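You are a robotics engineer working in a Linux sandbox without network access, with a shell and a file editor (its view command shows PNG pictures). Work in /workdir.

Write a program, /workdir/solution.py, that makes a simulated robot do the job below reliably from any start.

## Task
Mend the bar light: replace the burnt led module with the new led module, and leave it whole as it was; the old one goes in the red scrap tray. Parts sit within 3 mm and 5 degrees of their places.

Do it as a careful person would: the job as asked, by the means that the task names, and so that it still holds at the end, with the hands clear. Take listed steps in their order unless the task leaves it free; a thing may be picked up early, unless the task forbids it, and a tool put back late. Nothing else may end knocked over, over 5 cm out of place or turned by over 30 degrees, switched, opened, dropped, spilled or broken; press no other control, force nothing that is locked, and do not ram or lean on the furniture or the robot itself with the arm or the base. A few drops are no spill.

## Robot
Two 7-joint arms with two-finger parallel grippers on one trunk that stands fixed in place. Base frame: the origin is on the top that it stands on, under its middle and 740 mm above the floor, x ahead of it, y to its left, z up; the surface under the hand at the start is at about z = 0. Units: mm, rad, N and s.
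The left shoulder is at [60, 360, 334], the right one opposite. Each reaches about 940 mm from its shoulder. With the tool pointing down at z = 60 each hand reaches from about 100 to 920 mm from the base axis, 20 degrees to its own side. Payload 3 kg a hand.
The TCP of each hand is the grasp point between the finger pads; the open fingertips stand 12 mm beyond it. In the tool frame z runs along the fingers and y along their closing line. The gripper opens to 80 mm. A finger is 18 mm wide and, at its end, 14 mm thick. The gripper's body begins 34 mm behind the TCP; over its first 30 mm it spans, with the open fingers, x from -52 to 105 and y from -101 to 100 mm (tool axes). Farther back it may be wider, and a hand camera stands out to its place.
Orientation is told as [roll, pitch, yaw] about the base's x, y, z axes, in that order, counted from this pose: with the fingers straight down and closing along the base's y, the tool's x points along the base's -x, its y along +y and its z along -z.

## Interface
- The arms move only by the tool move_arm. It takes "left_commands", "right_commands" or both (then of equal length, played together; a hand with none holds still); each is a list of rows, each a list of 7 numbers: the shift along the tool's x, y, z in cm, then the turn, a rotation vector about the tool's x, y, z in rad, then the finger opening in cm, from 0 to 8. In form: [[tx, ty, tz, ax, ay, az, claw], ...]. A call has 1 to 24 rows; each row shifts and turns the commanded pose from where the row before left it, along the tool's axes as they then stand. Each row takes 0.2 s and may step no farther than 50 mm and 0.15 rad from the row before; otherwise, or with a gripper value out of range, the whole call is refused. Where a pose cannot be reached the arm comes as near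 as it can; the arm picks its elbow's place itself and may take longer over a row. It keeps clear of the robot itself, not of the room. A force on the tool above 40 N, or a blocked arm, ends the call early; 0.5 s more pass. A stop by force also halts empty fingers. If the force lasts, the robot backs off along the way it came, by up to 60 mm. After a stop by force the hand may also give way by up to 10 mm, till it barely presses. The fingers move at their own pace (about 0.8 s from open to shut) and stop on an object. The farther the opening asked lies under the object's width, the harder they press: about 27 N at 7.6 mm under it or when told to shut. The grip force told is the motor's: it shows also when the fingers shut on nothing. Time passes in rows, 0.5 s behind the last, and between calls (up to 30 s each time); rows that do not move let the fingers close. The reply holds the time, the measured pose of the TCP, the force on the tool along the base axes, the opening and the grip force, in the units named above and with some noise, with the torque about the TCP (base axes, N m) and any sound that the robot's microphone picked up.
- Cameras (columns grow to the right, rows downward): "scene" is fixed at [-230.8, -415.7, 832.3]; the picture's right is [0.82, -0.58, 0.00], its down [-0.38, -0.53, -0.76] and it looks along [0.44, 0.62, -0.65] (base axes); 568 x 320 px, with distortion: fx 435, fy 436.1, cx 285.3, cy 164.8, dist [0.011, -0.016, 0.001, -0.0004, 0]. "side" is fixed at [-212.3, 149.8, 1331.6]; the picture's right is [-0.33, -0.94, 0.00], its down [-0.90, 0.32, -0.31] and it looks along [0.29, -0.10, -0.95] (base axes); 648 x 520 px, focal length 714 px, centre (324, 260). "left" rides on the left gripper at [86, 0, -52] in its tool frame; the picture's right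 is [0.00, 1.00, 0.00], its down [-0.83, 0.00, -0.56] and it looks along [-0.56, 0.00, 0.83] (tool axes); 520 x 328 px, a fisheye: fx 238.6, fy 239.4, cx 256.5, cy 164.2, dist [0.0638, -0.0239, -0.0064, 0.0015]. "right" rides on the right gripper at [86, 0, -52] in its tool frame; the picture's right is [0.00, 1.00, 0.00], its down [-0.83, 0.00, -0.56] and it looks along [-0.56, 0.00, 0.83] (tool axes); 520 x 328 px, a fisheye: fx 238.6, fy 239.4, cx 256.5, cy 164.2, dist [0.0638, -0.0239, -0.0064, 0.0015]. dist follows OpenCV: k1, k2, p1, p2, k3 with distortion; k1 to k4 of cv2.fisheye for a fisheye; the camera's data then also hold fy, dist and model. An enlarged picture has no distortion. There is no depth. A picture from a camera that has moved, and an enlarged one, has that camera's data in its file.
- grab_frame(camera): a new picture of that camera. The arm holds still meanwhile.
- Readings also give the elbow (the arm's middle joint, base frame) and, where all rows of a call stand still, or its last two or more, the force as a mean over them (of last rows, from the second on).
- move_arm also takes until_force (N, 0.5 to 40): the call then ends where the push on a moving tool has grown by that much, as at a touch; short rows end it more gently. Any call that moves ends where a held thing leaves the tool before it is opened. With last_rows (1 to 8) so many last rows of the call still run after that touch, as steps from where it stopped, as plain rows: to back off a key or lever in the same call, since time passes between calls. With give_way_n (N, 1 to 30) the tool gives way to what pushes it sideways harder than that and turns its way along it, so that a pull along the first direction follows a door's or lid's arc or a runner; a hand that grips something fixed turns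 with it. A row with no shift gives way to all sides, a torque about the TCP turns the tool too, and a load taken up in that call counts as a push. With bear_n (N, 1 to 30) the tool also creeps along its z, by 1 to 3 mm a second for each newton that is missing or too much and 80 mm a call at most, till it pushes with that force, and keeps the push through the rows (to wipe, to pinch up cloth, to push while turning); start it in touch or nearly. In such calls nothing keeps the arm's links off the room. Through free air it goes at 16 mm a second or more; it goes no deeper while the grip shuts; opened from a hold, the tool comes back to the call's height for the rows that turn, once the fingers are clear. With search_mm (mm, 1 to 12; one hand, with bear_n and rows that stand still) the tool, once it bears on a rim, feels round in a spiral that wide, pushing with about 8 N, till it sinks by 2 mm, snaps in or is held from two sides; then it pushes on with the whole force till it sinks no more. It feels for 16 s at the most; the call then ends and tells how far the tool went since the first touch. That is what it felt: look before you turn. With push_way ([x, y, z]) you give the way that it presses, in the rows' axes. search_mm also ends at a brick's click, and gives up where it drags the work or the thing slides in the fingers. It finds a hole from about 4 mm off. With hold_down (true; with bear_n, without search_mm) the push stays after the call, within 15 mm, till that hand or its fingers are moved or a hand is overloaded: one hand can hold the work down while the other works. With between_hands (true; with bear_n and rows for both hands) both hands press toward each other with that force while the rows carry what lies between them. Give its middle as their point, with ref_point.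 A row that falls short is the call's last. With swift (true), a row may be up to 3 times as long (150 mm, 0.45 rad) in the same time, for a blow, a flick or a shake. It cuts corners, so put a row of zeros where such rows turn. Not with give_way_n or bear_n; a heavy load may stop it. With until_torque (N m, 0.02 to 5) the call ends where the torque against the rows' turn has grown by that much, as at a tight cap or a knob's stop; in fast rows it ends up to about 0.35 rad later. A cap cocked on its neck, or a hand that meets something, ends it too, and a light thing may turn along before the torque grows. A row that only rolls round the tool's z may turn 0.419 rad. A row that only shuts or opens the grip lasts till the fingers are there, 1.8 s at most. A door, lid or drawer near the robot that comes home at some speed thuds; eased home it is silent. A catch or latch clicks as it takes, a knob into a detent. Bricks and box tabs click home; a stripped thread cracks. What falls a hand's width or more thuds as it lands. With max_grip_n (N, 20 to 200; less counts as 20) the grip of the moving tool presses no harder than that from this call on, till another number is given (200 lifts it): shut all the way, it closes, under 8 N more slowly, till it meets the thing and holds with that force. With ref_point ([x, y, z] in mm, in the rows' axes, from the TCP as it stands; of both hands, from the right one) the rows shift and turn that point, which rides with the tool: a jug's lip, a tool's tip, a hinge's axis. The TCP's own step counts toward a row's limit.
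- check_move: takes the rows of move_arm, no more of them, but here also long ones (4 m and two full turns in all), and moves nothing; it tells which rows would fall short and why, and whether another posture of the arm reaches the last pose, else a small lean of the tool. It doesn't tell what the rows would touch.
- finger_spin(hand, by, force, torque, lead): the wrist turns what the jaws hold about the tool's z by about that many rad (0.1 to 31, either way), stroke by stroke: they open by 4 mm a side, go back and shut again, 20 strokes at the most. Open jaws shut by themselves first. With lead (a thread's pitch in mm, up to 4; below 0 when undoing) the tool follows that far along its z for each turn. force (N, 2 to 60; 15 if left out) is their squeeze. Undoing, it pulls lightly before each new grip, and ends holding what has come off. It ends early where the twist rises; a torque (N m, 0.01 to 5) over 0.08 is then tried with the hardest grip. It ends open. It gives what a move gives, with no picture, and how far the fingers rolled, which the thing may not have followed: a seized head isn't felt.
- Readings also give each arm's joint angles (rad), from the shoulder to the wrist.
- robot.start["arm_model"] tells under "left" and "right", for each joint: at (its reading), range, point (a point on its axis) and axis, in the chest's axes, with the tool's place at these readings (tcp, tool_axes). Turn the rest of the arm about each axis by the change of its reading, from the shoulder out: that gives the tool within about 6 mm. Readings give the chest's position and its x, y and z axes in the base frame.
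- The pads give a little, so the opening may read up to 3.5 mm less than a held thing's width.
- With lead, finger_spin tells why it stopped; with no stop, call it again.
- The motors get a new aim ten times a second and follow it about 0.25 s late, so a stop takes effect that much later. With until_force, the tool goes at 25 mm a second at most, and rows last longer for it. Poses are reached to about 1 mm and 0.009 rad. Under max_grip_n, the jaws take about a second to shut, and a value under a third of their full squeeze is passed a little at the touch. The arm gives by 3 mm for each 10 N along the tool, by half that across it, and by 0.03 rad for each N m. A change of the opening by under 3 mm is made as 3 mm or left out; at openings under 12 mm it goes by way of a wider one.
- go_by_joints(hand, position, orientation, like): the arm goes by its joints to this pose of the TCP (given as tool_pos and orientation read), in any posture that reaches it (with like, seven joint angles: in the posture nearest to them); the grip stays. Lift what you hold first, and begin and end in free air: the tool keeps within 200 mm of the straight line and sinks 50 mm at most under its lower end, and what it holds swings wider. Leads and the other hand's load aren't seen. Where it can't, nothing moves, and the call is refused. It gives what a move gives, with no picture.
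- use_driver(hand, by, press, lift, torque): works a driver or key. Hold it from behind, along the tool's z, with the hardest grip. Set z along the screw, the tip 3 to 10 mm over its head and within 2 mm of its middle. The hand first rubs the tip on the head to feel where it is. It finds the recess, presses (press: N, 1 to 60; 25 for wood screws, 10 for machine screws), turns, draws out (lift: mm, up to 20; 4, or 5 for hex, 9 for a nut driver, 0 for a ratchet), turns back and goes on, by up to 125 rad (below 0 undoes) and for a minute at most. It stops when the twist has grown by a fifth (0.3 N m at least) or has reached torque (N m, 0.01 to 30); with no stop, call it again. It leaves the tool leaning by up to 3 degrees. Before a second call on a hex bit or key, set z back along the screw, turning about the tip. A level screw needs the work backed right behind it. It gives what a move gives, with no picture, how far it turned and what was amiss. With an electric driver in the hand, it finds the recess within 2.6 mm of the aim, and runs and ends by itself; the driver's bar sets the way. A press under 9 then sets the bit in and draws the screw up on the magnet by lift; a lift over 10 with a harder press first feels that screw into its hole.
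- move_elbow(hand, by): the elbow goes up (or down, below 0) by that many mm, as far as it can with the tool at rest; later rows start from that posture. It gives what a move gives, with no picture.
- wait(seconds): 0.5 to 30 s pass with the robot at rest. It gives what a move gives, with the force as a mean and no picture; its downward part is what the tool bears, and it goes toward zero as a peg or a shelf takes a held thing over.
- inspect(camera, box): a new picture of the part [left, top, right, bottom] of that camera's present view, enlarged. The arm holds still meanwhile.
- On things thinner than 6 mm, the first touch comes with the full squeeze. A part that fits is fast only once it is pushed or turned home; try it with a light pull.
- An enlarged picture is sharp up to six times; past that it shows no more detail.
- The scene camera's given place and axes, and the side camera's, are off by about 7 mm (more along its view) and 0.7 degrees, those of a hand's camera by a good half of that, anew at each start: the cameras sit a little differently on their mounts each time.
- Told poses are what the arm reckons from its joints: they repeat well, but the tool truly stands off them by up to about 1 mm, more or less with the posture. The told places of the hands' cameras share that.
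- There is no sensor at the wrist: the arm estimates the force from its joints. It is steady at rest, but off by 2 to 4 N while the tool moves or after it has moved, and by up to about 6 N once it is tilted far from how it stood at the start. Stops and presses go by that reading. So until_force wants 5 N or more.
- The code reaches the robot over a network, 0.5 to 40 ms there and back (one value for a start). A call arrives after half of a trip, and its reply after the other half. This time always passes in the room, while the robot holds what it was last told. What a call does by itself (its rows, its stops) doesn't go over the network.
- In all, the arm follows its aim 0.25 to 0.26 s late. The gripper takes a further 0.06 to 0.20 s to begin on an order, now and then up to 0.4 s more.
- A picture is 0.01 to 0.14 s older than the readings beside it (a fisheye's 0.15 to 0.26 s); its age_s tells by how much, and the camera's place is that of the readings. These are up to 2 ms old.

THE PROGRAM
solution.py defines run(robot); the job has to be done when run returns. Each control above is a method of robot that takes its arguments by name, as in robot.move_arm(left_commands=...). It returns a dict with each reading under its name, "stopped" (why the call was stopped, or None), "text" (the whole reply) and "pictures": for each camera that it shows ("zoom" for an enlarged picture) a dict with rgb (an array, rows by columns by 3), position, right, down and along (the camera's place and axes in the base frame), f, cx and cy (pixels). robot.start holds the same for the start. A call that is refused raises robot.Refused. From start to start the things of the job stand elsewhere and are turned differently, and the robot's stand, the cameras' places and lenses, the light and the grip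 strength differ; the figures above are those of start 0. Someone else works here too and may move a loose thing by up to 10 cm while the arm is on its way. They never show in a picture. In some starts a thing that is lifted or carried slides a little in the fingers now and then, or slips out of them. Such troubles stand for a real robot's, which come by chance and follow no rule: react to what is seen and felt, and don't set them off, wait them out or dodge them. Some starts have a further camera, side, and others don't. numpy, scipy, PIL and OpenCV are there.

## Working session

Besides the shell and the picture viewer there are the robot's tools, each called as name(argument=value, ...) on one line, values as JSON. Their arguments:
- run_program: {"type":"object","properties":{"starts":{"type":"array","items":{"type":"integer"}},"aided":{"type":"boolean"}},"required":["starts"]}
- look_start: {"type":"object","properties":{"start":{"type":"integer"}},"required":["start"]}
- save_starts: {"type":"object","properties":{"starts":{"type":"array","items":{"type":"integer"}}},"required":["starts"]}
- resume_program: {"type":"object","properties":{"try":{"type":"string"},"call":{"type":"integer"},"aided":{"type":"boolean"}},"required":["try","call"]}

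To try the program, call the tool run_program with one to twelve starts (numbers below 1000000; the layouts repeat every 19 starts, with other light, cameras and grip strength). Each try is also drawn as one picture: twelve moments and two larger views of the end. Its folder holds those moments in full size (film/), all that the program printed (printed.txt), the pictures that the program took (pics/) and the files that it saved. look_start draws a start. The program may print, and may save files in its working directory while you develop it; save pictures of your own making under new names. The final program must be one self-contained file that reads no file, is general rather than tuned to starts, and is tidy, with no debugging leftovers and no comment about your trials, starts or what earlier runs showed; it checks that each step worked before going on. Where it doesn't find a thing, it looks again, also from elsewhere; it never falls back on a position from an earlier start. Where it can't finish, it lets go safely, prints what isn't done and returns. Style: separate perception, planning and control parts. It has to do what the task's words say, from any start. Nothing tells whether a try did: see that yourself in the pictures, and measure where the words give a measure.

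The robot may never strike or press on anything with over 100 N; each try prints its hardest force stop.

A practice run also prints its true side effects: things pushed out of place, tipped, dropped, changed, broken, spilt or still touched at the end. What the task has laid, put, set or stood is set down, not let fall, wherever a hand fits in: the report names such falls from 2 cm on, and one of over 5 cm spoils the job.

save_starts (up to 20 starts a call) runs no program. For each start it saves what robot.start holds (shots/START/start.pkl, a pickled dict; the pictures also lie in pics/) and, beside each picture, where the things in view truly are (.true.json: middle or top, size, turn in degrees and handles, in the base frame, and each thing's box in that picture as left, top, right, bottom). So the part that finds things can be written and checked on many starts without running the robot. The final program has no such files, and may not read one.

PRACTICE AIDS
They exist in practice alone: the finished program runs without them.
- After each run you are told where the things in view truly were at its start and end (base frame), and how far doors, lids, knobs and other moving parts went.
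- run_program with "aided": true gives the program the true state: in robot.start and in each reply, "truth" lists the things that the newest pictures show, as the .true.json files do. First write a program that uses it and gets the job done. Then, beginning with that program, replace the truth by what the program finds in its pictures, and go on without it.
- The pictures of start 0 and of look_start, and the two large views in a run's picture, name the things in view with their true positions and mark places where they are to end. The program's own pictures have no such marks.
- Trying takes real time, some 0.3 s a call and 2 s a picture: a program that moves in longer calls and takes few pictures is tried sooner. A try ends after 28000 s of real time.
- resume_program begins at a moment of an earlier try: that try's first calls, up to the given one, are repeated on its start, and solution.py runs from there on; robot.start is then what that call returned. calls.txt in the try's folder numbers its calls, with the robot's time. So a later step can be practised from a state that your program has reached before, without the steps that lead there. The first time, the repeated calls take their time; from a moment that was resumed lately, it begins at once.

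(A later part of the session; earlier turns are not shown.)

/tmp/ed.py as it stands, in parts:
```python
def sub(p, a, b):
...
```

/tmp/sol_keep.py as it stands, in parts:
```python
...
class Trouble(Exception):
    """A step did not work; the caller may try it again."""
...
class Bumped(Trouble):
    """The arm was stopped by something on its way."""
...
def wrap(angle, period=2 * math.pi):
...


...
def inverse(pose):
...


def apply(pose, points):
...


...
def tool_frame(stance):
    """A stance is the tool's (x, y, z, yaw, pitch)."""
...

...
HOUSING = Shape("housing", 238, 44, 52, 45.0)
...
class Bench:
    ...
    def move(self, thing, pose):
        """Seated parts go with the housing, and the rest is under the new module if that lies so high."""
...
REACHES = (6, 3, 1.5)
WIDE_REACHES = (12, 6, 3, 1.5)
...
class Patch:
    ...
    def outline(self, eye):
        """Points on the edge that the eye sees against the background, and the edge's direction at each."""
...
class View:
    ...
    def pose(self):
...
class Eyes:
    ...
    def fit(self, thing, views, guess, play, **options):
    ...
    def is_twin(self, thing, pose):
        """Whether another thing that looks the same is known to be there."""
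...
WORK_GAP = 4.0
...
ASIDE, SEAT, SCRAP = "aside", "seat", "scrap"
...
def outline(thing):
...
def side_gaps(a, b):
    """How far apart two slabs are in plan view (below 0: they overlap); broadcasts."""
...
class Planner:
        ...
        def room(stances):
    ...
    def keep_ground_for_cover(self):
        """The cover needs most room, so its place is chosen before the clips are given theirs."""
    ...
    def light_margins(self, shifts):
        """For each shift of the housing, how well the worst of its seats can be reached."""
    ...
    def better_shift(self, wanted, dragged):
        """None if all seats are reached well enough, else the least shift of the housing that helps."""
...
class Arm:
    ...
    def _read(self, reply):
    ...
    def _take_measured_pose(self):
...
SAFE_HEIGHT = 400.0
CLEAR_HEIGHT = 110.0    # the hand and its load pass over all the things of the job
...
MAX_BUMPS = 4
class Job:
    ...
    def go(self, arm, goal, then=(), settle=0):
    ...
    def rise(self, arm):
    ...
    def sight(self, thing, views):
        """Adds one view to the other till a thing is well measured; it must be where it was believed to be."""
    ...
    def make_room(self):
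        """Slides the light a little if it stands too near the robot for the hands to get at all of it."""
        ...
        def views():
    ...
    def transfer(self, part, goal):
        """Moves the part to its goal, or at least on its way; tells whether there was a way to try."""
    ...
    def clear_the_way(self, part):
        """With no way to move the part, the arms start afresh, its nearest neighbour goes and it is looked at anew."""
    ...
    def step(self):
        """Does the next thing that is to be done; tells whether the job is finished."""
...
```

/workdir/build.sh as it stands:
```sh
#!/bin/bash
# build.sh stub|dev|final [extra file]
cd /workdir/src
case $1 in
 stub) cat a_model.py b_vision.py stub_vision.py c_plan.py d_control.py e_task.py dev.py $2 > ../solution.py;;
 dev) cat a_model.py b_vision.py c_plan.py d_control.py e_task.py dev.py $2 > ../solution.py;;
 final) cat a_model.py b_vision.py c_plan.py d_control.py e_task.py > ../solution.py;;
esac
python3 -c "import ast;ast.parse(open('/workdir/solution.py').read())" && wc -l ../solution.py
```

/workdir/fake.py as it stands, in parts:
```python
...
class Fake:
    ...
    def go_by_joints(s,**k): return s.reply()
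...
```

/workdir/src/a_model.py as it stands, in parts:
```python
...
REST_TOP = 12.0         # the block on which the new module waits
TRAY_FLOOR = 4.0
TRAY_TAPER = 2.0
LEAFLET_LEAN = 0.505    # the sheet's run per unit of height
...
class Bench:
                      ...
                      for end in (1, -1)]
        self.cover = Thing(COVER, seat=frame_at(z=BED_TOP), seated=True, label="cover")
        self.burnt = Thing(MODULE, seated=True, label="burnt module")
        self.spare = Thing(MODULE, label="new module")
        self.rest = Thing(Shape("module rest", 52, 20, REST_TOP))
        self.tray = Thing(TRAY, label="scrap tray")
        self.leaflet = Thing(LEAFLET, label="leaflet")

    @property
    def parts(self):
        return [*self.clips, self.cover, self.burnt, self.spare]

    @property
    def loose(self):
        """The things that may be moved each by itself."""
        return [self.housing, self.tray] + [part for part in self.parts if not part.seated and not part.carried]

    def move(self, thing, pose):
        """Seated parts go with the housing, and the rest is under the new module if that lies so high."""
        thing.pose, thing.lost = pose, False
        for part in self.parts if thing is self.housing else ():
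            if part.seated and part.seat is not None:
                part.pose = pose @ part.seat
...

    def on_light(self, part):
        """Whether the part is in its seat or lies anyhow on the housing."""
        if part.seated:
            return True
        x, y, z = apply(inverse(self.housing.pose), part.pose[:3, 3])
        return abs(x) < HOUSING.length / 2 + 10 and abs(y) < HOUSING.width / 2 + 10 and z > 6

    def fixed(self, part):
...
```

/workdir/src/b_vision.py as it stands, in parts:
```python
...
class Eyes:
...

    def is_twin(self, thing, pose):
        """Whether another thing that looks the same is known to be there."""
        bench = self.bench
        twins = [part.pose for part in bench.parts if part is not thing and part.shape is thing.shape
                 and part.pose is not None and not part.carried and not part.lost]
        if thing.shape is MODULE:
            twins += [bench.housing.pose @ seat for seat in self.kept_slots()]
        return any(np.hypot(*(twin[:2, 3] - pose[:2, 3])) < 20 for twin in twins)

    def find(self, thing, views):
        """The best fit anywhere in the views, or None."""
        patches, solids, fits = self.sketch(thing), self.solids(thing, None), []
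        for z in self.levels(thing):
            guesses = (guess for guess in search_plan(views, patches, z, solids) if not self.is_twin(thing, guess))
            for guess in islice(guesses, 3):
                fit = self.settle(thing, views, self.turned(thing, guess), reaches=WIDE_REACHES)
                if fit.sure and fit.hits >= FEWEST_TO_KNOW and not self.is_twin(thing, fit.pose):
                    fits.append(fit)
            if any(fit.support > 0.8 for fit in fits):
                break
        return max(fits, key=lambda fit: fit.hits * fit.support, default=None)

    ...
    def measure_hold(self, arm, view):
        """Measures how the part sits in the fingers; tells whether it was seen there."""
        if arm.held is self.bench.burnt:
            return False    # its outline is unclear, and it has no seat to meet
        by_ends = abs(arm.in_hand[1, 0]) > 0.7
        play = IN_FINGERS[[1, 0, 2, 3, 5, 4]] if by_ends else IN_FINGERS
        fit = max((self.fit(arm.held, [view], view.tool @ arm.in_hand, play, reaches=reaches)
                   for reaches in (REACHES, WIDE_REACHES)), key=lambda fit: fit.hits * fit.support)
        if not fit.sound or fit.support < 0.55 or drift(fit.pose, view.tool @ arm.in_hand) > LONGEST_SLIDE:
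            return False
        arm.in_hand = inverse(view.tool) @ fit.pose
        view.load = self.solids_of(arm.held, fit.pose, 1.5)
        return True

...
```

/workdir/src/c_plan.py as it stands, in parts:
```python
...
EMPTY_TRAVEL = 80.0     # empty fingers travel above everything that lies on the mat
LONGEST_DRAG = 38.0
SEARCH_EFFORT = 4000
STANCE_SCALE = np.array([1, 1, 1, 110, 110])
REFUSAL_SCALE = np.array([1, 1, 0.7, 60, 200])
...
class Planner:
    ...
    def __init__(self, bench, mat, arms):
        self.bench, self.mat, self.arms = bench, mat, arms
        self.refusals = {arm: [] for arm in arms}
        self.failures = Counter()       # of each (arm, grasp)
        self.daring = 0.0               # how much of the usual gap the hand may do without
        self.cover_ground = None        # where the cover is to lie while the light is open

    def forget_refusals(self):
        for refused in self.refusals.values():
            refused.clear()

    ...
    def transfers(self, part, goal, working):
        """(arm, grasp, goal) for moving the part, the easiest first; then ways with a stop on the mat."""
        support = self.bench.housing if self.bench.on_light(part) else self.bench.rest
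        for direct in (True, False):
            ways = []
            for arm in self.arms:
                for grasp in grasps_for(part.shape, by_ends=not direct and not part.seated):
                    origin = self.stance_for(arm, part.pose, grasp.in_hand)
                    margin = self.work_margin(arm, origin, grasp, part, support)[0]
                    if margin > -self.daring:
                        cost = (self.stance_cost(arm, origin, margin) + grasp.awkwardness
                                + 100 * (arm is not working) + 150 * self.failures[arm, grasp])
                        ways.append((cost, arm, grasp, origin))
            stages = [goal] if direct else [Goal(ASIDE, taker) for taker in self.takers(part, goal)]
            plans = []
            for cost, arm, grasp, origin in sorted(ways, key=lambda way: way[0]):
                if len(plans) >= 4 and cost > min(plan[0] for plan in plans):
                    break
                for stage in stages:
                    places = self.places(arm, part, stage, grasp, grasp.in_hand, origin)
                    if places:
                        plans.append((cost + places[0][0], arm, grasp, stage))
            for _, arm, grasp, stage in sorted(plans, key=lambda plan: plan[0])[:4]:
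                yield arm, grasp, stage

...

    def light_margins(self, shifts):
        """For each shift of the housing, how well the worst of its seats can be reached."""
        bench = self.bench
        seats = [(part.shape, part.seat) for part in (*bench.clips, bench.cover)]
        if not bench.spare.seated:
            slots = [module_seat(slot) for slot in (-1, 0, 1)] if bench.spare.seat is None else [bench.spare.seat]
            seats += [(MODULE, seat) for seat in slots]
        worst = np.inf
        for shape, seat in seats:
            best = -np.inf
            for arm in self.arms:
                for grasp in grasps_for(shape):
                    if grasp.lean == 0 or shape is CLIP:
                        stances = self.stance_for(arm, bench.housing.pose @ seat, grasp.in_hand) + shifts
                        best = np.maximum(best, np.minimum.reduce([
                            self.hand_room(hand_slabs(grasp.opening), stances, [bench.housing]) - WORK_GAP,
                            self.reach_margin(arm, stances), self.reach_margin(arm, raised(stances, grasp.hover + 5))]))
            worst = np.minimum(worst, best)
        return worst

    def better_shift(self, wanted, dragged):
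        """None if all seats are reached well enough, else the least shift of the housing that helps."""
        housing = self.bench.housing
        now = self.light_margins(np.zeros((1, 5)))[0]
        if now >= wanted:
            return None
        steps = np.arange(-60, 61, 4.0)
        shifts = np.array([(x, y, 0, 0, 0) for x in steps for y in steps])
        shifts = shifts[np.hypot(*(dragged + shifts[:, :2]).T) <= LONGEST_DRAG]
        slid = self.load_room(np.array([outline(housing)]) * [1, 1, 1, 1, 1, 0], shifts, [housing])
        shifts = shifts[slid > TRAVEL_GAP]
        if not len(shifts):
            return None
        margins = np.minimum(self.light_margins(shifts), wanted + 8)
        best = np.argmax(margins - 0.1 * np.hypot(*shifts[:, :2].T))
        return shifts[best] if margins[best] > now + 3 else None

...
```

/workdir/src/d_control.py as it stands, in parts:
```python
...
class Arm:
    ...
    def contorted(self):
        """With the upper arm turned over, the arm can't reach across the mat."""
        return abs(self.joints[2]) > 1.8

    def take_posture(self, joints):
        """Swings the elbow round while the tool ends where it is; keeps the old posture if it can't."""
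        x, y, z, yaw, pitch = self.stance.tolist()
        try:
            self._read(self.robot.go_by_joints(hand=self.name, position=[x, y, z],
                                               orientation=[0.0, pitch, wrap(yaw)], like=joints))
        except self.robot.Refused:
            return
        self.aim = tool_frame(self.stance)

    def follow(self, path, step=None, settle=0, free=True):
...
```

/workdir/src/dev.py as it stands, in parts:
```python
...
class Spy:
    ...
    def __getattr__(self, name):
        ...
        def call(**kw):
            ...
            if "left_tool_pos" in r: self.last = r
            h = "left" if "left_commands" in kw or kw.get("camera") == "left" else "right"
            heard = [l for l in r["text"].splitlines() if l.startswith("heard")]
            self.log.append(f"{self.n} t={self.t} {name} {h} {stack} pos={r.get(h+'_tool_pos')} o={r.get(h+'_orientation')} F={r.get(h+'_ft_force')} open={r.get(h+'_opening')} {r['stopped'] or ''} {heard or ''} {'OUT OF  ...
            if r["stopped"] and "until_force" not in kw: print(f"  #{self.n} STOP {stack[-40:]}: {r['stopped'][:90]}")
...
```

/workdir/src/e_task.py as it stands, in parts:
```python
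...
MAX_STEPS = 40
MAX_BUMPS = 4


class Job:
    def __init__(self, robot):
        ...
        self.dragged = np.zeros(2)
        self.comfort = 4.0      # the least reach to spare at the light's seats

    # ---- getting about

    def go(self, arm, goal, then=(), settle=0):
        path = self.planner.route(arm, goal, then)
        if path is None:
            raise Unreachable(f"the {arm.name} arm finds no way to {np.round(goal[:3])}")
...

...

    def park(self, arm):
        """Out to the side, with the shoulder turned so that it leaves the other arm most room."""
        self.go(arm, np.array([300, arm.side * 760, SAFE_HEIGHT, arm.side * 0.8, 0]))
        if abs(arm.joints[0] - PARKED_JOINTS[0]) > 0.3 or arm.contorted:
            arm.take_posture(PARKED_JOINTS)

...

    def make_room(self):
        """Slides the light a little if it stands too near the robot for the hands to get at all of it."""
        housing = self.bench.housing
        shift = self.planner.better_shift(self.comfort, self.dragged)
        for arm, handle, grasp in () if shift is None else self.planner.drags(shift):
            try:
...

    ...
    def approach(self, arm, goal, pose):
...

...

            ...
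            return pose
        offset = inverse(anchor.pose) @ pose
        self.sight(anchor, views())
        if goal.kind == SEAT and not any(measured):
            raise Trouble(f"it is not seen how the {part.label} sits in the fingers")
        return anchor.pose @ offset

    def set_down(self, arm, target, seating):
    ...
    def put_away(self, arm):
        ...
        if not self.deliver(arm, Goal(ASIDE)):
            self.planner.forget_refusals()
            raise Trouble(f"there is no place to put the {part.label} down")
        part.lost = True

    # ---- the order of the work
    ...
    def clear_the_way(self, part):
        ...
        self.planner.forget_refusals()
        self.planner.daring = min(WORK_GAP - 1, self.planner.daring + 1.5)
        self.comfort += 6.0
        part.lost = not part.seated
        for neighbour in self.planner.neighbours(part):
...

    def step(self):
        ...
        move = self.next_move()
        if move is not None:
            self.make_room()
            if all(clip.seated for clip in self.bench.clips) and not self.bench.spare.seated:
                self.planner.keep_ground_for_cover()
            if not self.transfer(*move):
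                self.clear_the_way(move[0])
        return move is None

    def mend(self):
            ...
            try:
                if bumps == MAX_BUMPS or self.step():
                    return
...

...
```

View /workdir/v/a.png

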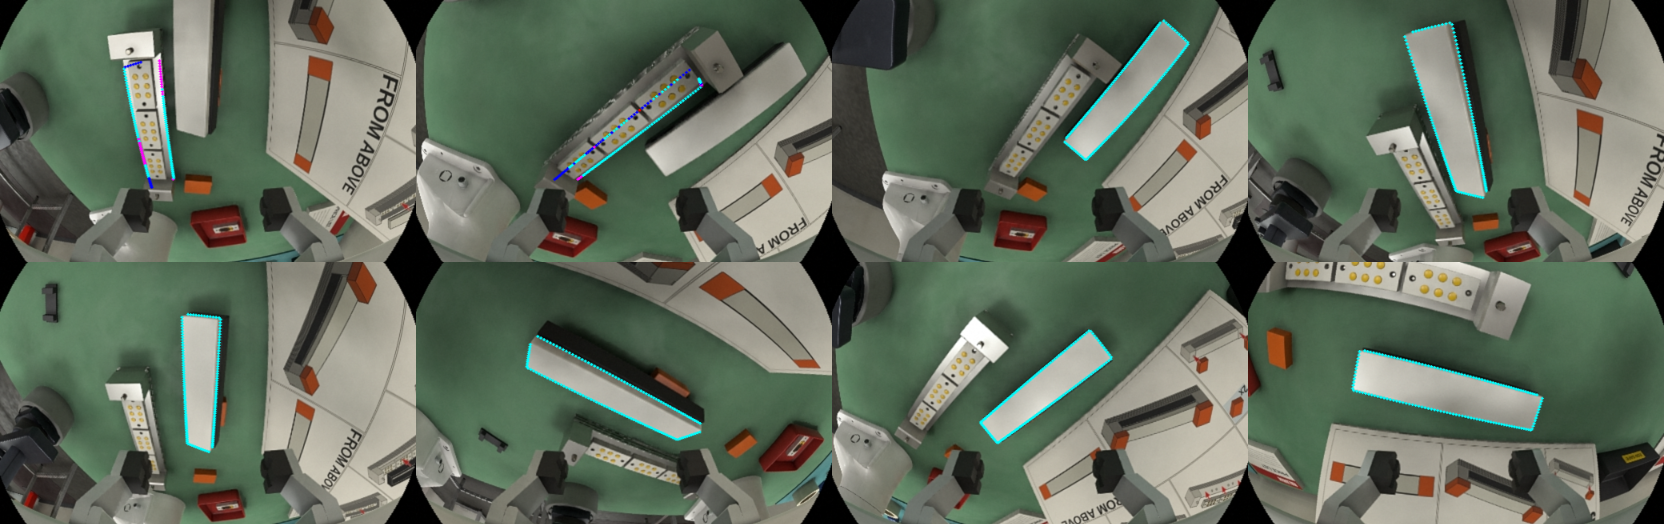

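```bash
cd /workdir && cat /tmp/ed.py && cat > /tmp/e50.py <<'EOF'
exec(open('/tmp/ed.py').read())
# model
sub('M','''    def on_light(self, part):
        """Whether the part is in its seat or lies anyhow on the housing."""
        if part.seated:
            return True
        x, y, z = apply(inverse(self.housing.pose), part.pose[:3, 3])
        return abs(x) < HOUSING.length / 2 + 10 and abs(y) < HOUSING.width / 2 + 10 and z > 6
''','''    def over_light(self, pose):
        x, y, _ = apply(inverse(self.housing.pose), pose[:3, 3])
        return abs(x) < HOUSING.length / 2 + 10 and abs(y) < HOUSING.width / 2 + 10

    def on_light(self, part):
        """Whether the part is in its seat or lies anyhow on the housing."""
        return part.seated or (self.over_light(part.pose) and part.pose[2, 3] > ON_MAT)

    def support(self, part):
        """The thing on which the part lies; None for the mat."""
        if self.on_light(part):
            return self.housing
        return self.rest if part.pose[2, 3] > ON_MAT else None
''')
sub('M','''TRAY_FLOOR = 4.0
''','''ON_MAT = 6.0            # a part that lies higher lies on something
TRAY_FLOOR = 4.0
''')
# vision
sub('V','''    def is_twin(self, thing, pose):
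        """Whether another thing that looks the same is known to be there."""
        bench = self.bench
''','''    def is_taken(self, thing, pose):
        """Whether the place is that of the housing, or of another thing that looks the same."""
        bench = self.bench
        if thing in bench.parts and pose[2, 3] < ON_MAT and bench.over_light(pose):
            return True
''')
sub('V','if not self.is_twin(thing, guess))','if not self.is_taken(thing, guess))')
sub('V','and not self.is_twin(thing, fit.pose):','and not self.is_taken(thing, fit.pose):')
sub('V','for reaches in (REACHES, WIDE_REACHES))','for reaches in (REACHES[-1:], REACHES, WIDE_REACHES))')
# planning
sub('P','''        support = self.bench.housing if self.bench.on_light(part) else self.bench.rest
''','''        support = self.bench.support(part)
''')
sub('P','''        self.daring = 0.0               # how much of the usual gap the hand may do without
''','''        self.urgency = 0                # how often no way has been found for the present move
''')
sub('P','''    def forget_refusals(self):
''','''    @property
    def daring(self):
        """How much of the usual gap the hand may do without."""
        return min(WORK_GAP - 1, 1.5 * self.urgency)

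    def forget_refusals(self):
''')
sub('P','''    def light_margins(self, shifts):
        """For each shift of the housing, how well the worst of its seats can be reached."""
''','''    def light_margins(self, shifts, next_part):
        """For each shift of the housing, how well the worst of its seats, or a part stuck beside it, can be reached."""
''')
sub('P','''        worst = np.inf
        for shape, seat in seats:
''','''        worst = np.inf
        if self.urgency and not bench.on_light(next_part):
            shifted = outline(bench.housing) + np.pad(shifts, ((0, 0), (0, 1)))
            worst = side_gaps(np.array(outline(next_part)), shifted) - BESIDE_LIGHT
        for shape, seat in seats:
''')
sub('P','''    def better_shift(self, wanted, dragged):
        """None if all seats are reached well enough, else the least shift of the housing that helps."""
        housing = self.bench.housing
        now = self.light_margins(np.zeros((1, 5)))[0]
''','''    def better_shift(self, next_part, dragged):
        """None if all is reached well enough, else the least shift of the housing that helps."""
        housing, wanted = self.bench.housing, WORK_GAP + 6 * self.urgency
        now = self.light_margins(np.zeros((1, 5)), next_part)[0]
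''')
sub('P','np.minimum(self.light_margins(shifts), wanted + 8)','np.minimum(self.light_margins(shifts, next_part), wanted + 8)')
sub('P','''LONGEST_DRAG = 38.0
''','''LONGEST_DRAG = 38.0
BESIDE_LIGHT = 30.0     # the ground that a finger needs between the housing and a part
''')
# control
sub('C','''        """With the upper arm turned over, the arm can't reach across the mat."""
        return abs(self.joints[2]) > 1.8

    def take_posture(self, joints):
        """Swings the elbow round while the tool ends where it is; keeps the old posture if it can't."""
        x, y, z, yaw, pitch = self.stance.tolist()
        try:
            self._read(self.robot.go_by_joints(hand=self.name, position=[x, y, z],
                                               orientation=[0.0, pitch, wrap(yaw)], like=joints))
        except self.robot.Refused:
            return
        self.aim = tool_frame(self.stance)
''','''        """With the upper arm or the wrist turned over, the arm soon comes to the ends of its joints."""
        return max(abs(self.joints[2]), abs(self.joints[4])) > 1.8

    @property
    def plain_joints(self):
        """About the joint angles for the present stance with the elbow upright."""
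        heading = math.atan2(*(self.stance[:2] - self.shoulder)[::-1])
        return [-self.side * heading, 0.0, 0.0, 2.6, 0.0, 0.6, self.side * (self.stance[3] - heading)]

    def take_posture(self, joints):
        """Swings the elbow round while the tool ends where it is; keeps the old posture if it can't."""
        x, y, z, yaw, pitch = self.stance.tolist()
        try:
            self._read(self.robot.go_by_joints(hand=self.name, position=[x, y, z],
                                               orientation=[0.0, pitch, wrap(yaw)], like=joints))
        except self.robot.Refused:
            return
        if self.stop:
            self._take_measured_pose()
            raise Bumped(f"the {self.name} arm was stopped as it changed its posture")
        self.aim = tool_frame(self.stance)

    def right_elbow(self):
        """An elbow that has sagged sideways would turn the arm over as the hand comes near its base."""
        if self.joints[1] > 0.25 and 0.55 < abs(self.joints[2]) < 1.3:
            with suppress(self.robot.Refused):
                self._read(self.robot.move_elbow(hand=self.name, by=150))
''')
sub('C','def right_elbow(self):','def lift_elbow(self):')
# task
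sub('T','''        self.comfort = 4.0      # the least reach to spare at the light's seats
''','''        self.impasses = Counter()       # of each (part, kind of goal)
''')
sub('T','''MAX_BUMPS = 4
''','''MAX_BUMPS = 4
MAX_IMPASSES = 7
''')
sub('T','''    def go(self, arm, goal, then=(), settle=0):
''','''    def go(self, arm, goal, then=(), settle=0):
        arm.lift_elbow()
''')
sub('T','''    def park(self, arm):
        """Out to the side, with the shoulder turned so that it leaves the other arm most room."""
        self.go(arm, np.array([300, arm.side * 760, SAFE_HEIGHT, arm.side * 0.8, 0]))
''','''    def withdraw(self, arm):
        """Out to the side; an arm that has tied itself up is first straightened above the mat."""
        aside = np.array([300, arm.side * 760, SAFE_HEIGHT, arm.side * 0.8, 0])
        with suppress(Unreachable):
            return self.go(arm, aside)
        self.planner.forget_refusals()
        self.rise(arm)
        if arm.stance[2] > CLEAR_HEIGHT - 1:
            arm.take_posture(arm.plain_joints)
            self.planner.forget_refusals()
        self.go(arm, aside)

    def park(self, arm):
        """The shoulder is turned so that it leaves the other arm most room."""
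        self.withdraw(arm)
''')
sub('T','''    def make_room(self):
        """Slides the light a little if it stands too near the robot for the hands to get at all of it."""
        housing = self.bench.housing
        shift = self.planner.better_shift(self.comfort, self.dragged)
''','''    def make_room(self, next_part):
        """Slides the light a little if it stands too near something for the hands to do their work."""
        housing = self.bench.housing
        shift = self.planner.better_shift(next_part, self.dragged)
''')
sub('T','''        offset = inverse(anchor.pose) @ pose
        self.sight(anchor, views())
        if goal.kind == SEAT and not any(measured):
            raise Trouble(f"it is not seen how the {part.label} sits in the fingers")
        return anchor.pose @ offset
''','''        offset, looks = inverse(anchor.pose) @ pose, views()
        self.sight(anchor, looks)
        while goal.kind == SEAT and not any(measured) and next(looks, None):
            pass
        return anchor.pose @ offset
''')
sub('T','''        self.planner.daring = min(WORK_GAP - 1, self.planner.daring + 1.5)
        self.comfort += 6.0
''','''        self.planner.urgency += 1
''')
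sub('T','''        if move is not None:
            self.make_room()
            if all(clip.seated for clip in self.bench.clips) and not self.bench.spare.seated:
                self.planner.keep_ground_for_cover()
            if not self.transfer(*move):
                self.clear_the_way(move[0])
        return move is None
''','''        if move is None:
            return True
        part, goal = move
        self.planner.urgency = self.impasses[part, goal.kind]
        self.make_room(part)
        if all(clip.seated for clip in self.bench.clips) and not self.bench.spare.seated:
            self.planner.keep_ground_for_cover()
        if not self.transfer(part, goal):
            self.impasses[part, goal.kind] += 1
            self.clear_the_way(part)
        return False
''')
sub('T','if bumps == MAX_BUMPS or self.step():','if bumps == MAX_BUMPS or MAX_IMPASSES in self.impasses.values() or self.step():')
sub('T','''            self.planner.forget_refusals()
            self.park(arm)

    def left_undone''','''            self.planner.forget_refusals()
            self.withdraw(arm)

    def left_undone''')
EOF
python3 /tmp/e50.py && ./build.sh dev && grep -n "daring\|comfort\|is_twin" src/*.py fake.py | grep -v "^src/c_plan"; cat fk.sh; sed -n 1,200p fake.py
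```

```text
def sub(p, a, b):
    p='/workdir/src/'+{'M':'a_model','V':'b_vision','P':'c_plan','C':'d_control','T':'e_task','D':'dev','S':'stub_vision'}[p]+'.py'
    s=open(p).read(); assert s.count(a)==1, (p, a, s.count(a)); open(p,'w').write(s.replace(a,b))
2195 ../solution.py
#!/bin/bash
python3 fake.py "$@" 2>&1 | sed -E 's/#[0-9]+ pick //; s/ module//; s/end //; s/\/0\.0;/;/; s/ \{.*//; s/ checks.*real/ real/; s/left/L/; s/right/R/' | tr '\n' '|' | sed 's/=====/\n=/g' | cut -c1-${W:-520}; echo
"""Offline kinematic stand-in for the robot: checks planner logic on saved or random layouts."""
import sys, json, glob, pickle, math, time, numpy as np
from scipy.spatial.transform import Rotation as Rot
src=''.join(open(f'/workdir/src/{f}.py').read() for f in ('a_model','b_vision','stub_vision','c_plan','d_control','e_task','dev'))
G={}; exec(compile(src,'solution.py','exec'),G); globals().update({k:G[k] for k in ('frame_at','FINGERS_DOWN','inverse','apply','yaw_of')})
def layout(s):
    th={}
    for f in glob.glob(f'shots/{s}/pics/*.true.json'):
        for t in json.load(open(f))['things']: th[t['name']]=t
    H=th['bar light housing']; sc=th['scrap']; m=th['led module']; L=th['leaflet']
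    return dict(H=(*H['centre'][:2],H['yaw']),T=(*sc.get('top',sc.get('centre'))[:2],sc['yaw']),M=(*m['centre'][:2],m['yaw']),L=(*L['centre'][:2],L['yaw']))
def random_layout(seed):
    rng=np.random.default_rng(seed); U=rng.uniform; sg=G['side_gaps']; pg=G['point_gaps']
    while True:
        lay=dict(H=(U(115,295),U(-110,255),-90+rng.normal()*28),M=(U(95,285),U(100,375),U(-122,-50)),L=(U(378,488),U(-100,155),U(-104,-76)))
        lay['T']=(230,rng.choice([-190,-240,-290,-290,-340,-390]),-90) if U()<.6 else (U(120,230),U(-200,-40),U(-180,180))
        B={k:np.array([lay[k][0],lay[k][1],math.radians(lay[k][2]),*h]) for k,h in dict(H=(119,22),M=(28,13),T=(70,50),L=(210,96.5)).items()}
        ks=list(B)
        if min(sg(B[a],B[b]) for i,a in enumerate(ks) for b in ks[i+1:])<25: continue
        if min(pg(B[k],p)-r for k in 'HMT' for p,r in (((0,0),85),((60,360),112),((60,-360),112)))<0: continue
        return {k:tuple(round(float(x)) for x in v) for k,v in lay.items()}
def bare_map(seed,lay):
    if seed<19: return np.load(f'/workdir/maps/{seed}.npy')
    rng=np.random.default_rng(seed+1); X,Y=np.meshgrid(G['MAP_X'],G['MAP_Y'],indexing='ij'); pg=G['point_gaps']
    bare=np.ones(X.shape,bool)
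    for c,r in (((0,0),50),((45,360),88),((45,-360),88)): bare&=np.hypot(X-c[0],Y-c[1])>r
    bare&=~((X<50)&(abs(abs(Y)-360)<85))
    bare&=~((X>425)&(Y<-rng.uniform(190,400)))&~((X>440)&(Y>rng.uniform(260,450)))
    for k,h in dict(H=(100,16),M=(26,10),T=(70,50),L=(210,96.5)).items():
        bare&=pg(np.array([lay[k][0],lay[k][1],math.radians(lay[k][2]),*h]),(X,Y))>0
    return bare
class Fake:
    class Refused(Exception): pass
    def __init__(s,seed,lay,slot):
        s.start=pickle.load(open(f'shots/{seed}/start.pkl','rb')); s.start.pop('pictures')
        P=lambda k,z=0: frame_at(lay[k][0],lay[k][1],z,math.radians(lay[k][2]))
        H=P('H')
        s.th=[['bar light housing',H,(238,44,52)],['glare frame',H@frame_at(z=16),(186,44,18)],['end clip',H@frame_at(103,0,44),(32,44,15)],['end clip',H@frame_at(-103,0,44),(32,44,15)],
              ['burnt led module',H@frame_at(60*slot,0,16),(56,26,10)],['led module',P('M',12),(56,26,10)],['red scrap tray',P('T'),(140,100,30)],['leaflet',P('L'),(420,193,265)]]
        s.tool={h:frame_at(*s.start[h+'_tool_pos'])@FINGERS_DOWN for h in('left','right')}; s.open={'left':80,'right':80}; s.held={'left':[],'right':[]}; s.t=0
    def reply(s,text=''):
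        r=dict(t=round(s.t,1),stopped=None,text=text)
        for h,T in s.tool.items():
            r[h+'_tool_pos']=np.round(T[:3,3],1).tolist(); r[h+'_orientation']=np.round(Rot.from_matrix((T@FINGERS_DOWN)[:3,:3]).as_euler('xyz'),4).tolist(); r[h+'_opening']=s.open[h]; r[h+'_joint angles']=[0]*7
        return r
    def check_move(s,**k): return dict(text='ok')
    def go_by_joints(s,**k): return s.reply()
    def move_arm(s,left_commands=None,right_commands=None,**k):
        h='left' if left_commands else 'right'
        for r in left_commands or right_commands:
            assert np.linalg.norm(r[:3])<=5 and np.linalg.norm(r[3:6])<=0.15, r
            D=np.eye(4); D[:3,3]=np.array(r[:3])*10; D[:3,:3]=Rot.from_rotvec(r[3:6]).as_matrix(); s.tool[h]=s.tool[h]@D; s.t+=.2
            if r[6]==0 and not s.held[h]:
                T=s.tool[h]; H=s.th[0]
                c=[t for t in s.th[1:6] if (abs(apply(inverse(t[1]),T[:3,3])-[0,0,15])<[t[2][0]/2,9,4]).all()]
                if c and c[0] is s.th[1] and s.th[2][1][2,3]>40: c=[]
                c=c[:1] if c else [H]+[t for t in s.th[1:6] if abs(apply(inverse(H[1]),t[1][:3,3])[1])<3 and t[1][2,3]>14]
                s.held[h]=[(t,inverse(T)@t[1]) for t in c]; t=c[0]; s.open[h]=t[2][1] if abs(t[1][:3,1]@T[:3,1])>.7 else t[2][0]
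            elif r[6]>0:
                for t,_ in s.held[h]: t[1][2,3]=min((0,4,16,44),key=lambda z:abs(z-t[1][2,3]))
                s.held[h]=[]; s.open[h]=r[6]*10
            for t,ih in s.held[h]: t[1]=s.tool[h]@ih
        rows=left_commands or right_commands
        return s.reply('heard: snap' if k.get('until_force')==30 else 'heard: pop' if len(rows)==4 and .03<abs(rows[1][5])<.08 and abs(rows[1][2])<.06 and s.held[h] else '')
    def grab_frame(s,camera):
        return dict(stopped=None,text='',pictures={},truth=[dict(name=n,centre=np.round(apply(P,[0,0,z[2]/2]),2).tolist(),size=z,yaw=math.degrees(yaw_of(P)),tilt=0) for n,P,z in s.th])
if __name__=='__main__':
    import os
    for a in sys.argv[1:]:
        seed,slot=map(int,(a+':0').split(':')[:2]); lay=layout(seed) if seed<19 else random_layout(seed); slot=slot if seed<19 else seed%3-1; f=Fake(seed%19,lay,slot); print('=====',a,lay)
        B=bare_map(seed,lay); G['Mat'].__init__=lambda m,b: m.__dict__.update(bench=b,bare=B); os.chdir('/tmp'); G['run'](f); os.chdir('/workdir')
```

```bash
cd /workdir && (W=2000 ./fk.sh 0 1 2 3 4 5 6 7 8 9 > /tmp/f1.txt &  W=2000 ./fk.sh 10 11 12 13 14 15 16 17 18 > /tmp/f2.txt; wait); cat /tmp/f1.txt /tmp/f2.txt | sed -E 's/(L|R) (clip|cover|burnt|new) g[^|]*\|//g' | cut -c1-260
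```

```text
= 0|slot 0|UNDONE: []|calls 242 real 8 cpu 8|
= 1|slot 0|UNDONE: []|calls 268 real 17 cpu 23|
= 2|slot 0|UNDONE: []|calls 264 real 11 cpu 32|
= 3|slot 0|UNDONE: []|calls 239 real 10 cpu 39|
= 4|slot 0|UNDONE: []|calls 231 real 8 cpu 46|
= 5|slot 0|UNDONE: []|calls 239 real 7 cpu 53|
= 6|slot 0|UNDONE: []|calls 237 real 21 cpu 70|
= 7|slot 0|UNDONE: []|calls 228 real 9 cpu 78|
= 8|slot 0|UNDONE: []|calls 241 real 7 cpu 84|
= 9|slot 0|UNDONE: []|calls 261 real 12 cpu 96|


= 10|slot 0|UNDONE: []|calls 243 real 9 cpu 9|
= 11|slot 0|UNDONE: []|calls 237 real 8 cpu 16|
= 12|slot 0|UNDONE: []|calls 252 real 14 cpu 29|
= 13|slot 0|UNDONE: []|calls 269 real 39 cpu 56|
= 14|slot 0|UNDONE: []|calls 262 real 28 cpu 83|
= 15|slot 0|UNDONE: []|calls 287 real 42 cpu 123|
= 16|slot 0|UNDONE: []|calls 247 real 12 cpu 134|
= 17|slot 0|UNDONE: []|calls 248 real 10 cpu 144|
= 18|slot 0|UNDONE: []|calls 241 real 7 cpu 150|
```

```bash
cd /workdir && python3 - <<'EOF'
exec(open('/tmp/ed.py').read())
sub('D','''h = "left" if "left_commands" in kw or kw.get("camera") == "left" else "right"''','''h = "left" if "left_commands" in kw or "left" in (kw.get("camera"), kw.get("hand")) else "right"''')
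sub('D','''open={r.get(h+'_opening')} {r['stopped']''','''open={r.get(h+'_opening')} j={np.round(r.get(h+'_joint angles') or [], 1).tolist()} {r['stopped']''')
EOF
./build.sh dev x_drop.py
```

```text
2220 ../solution.py
```

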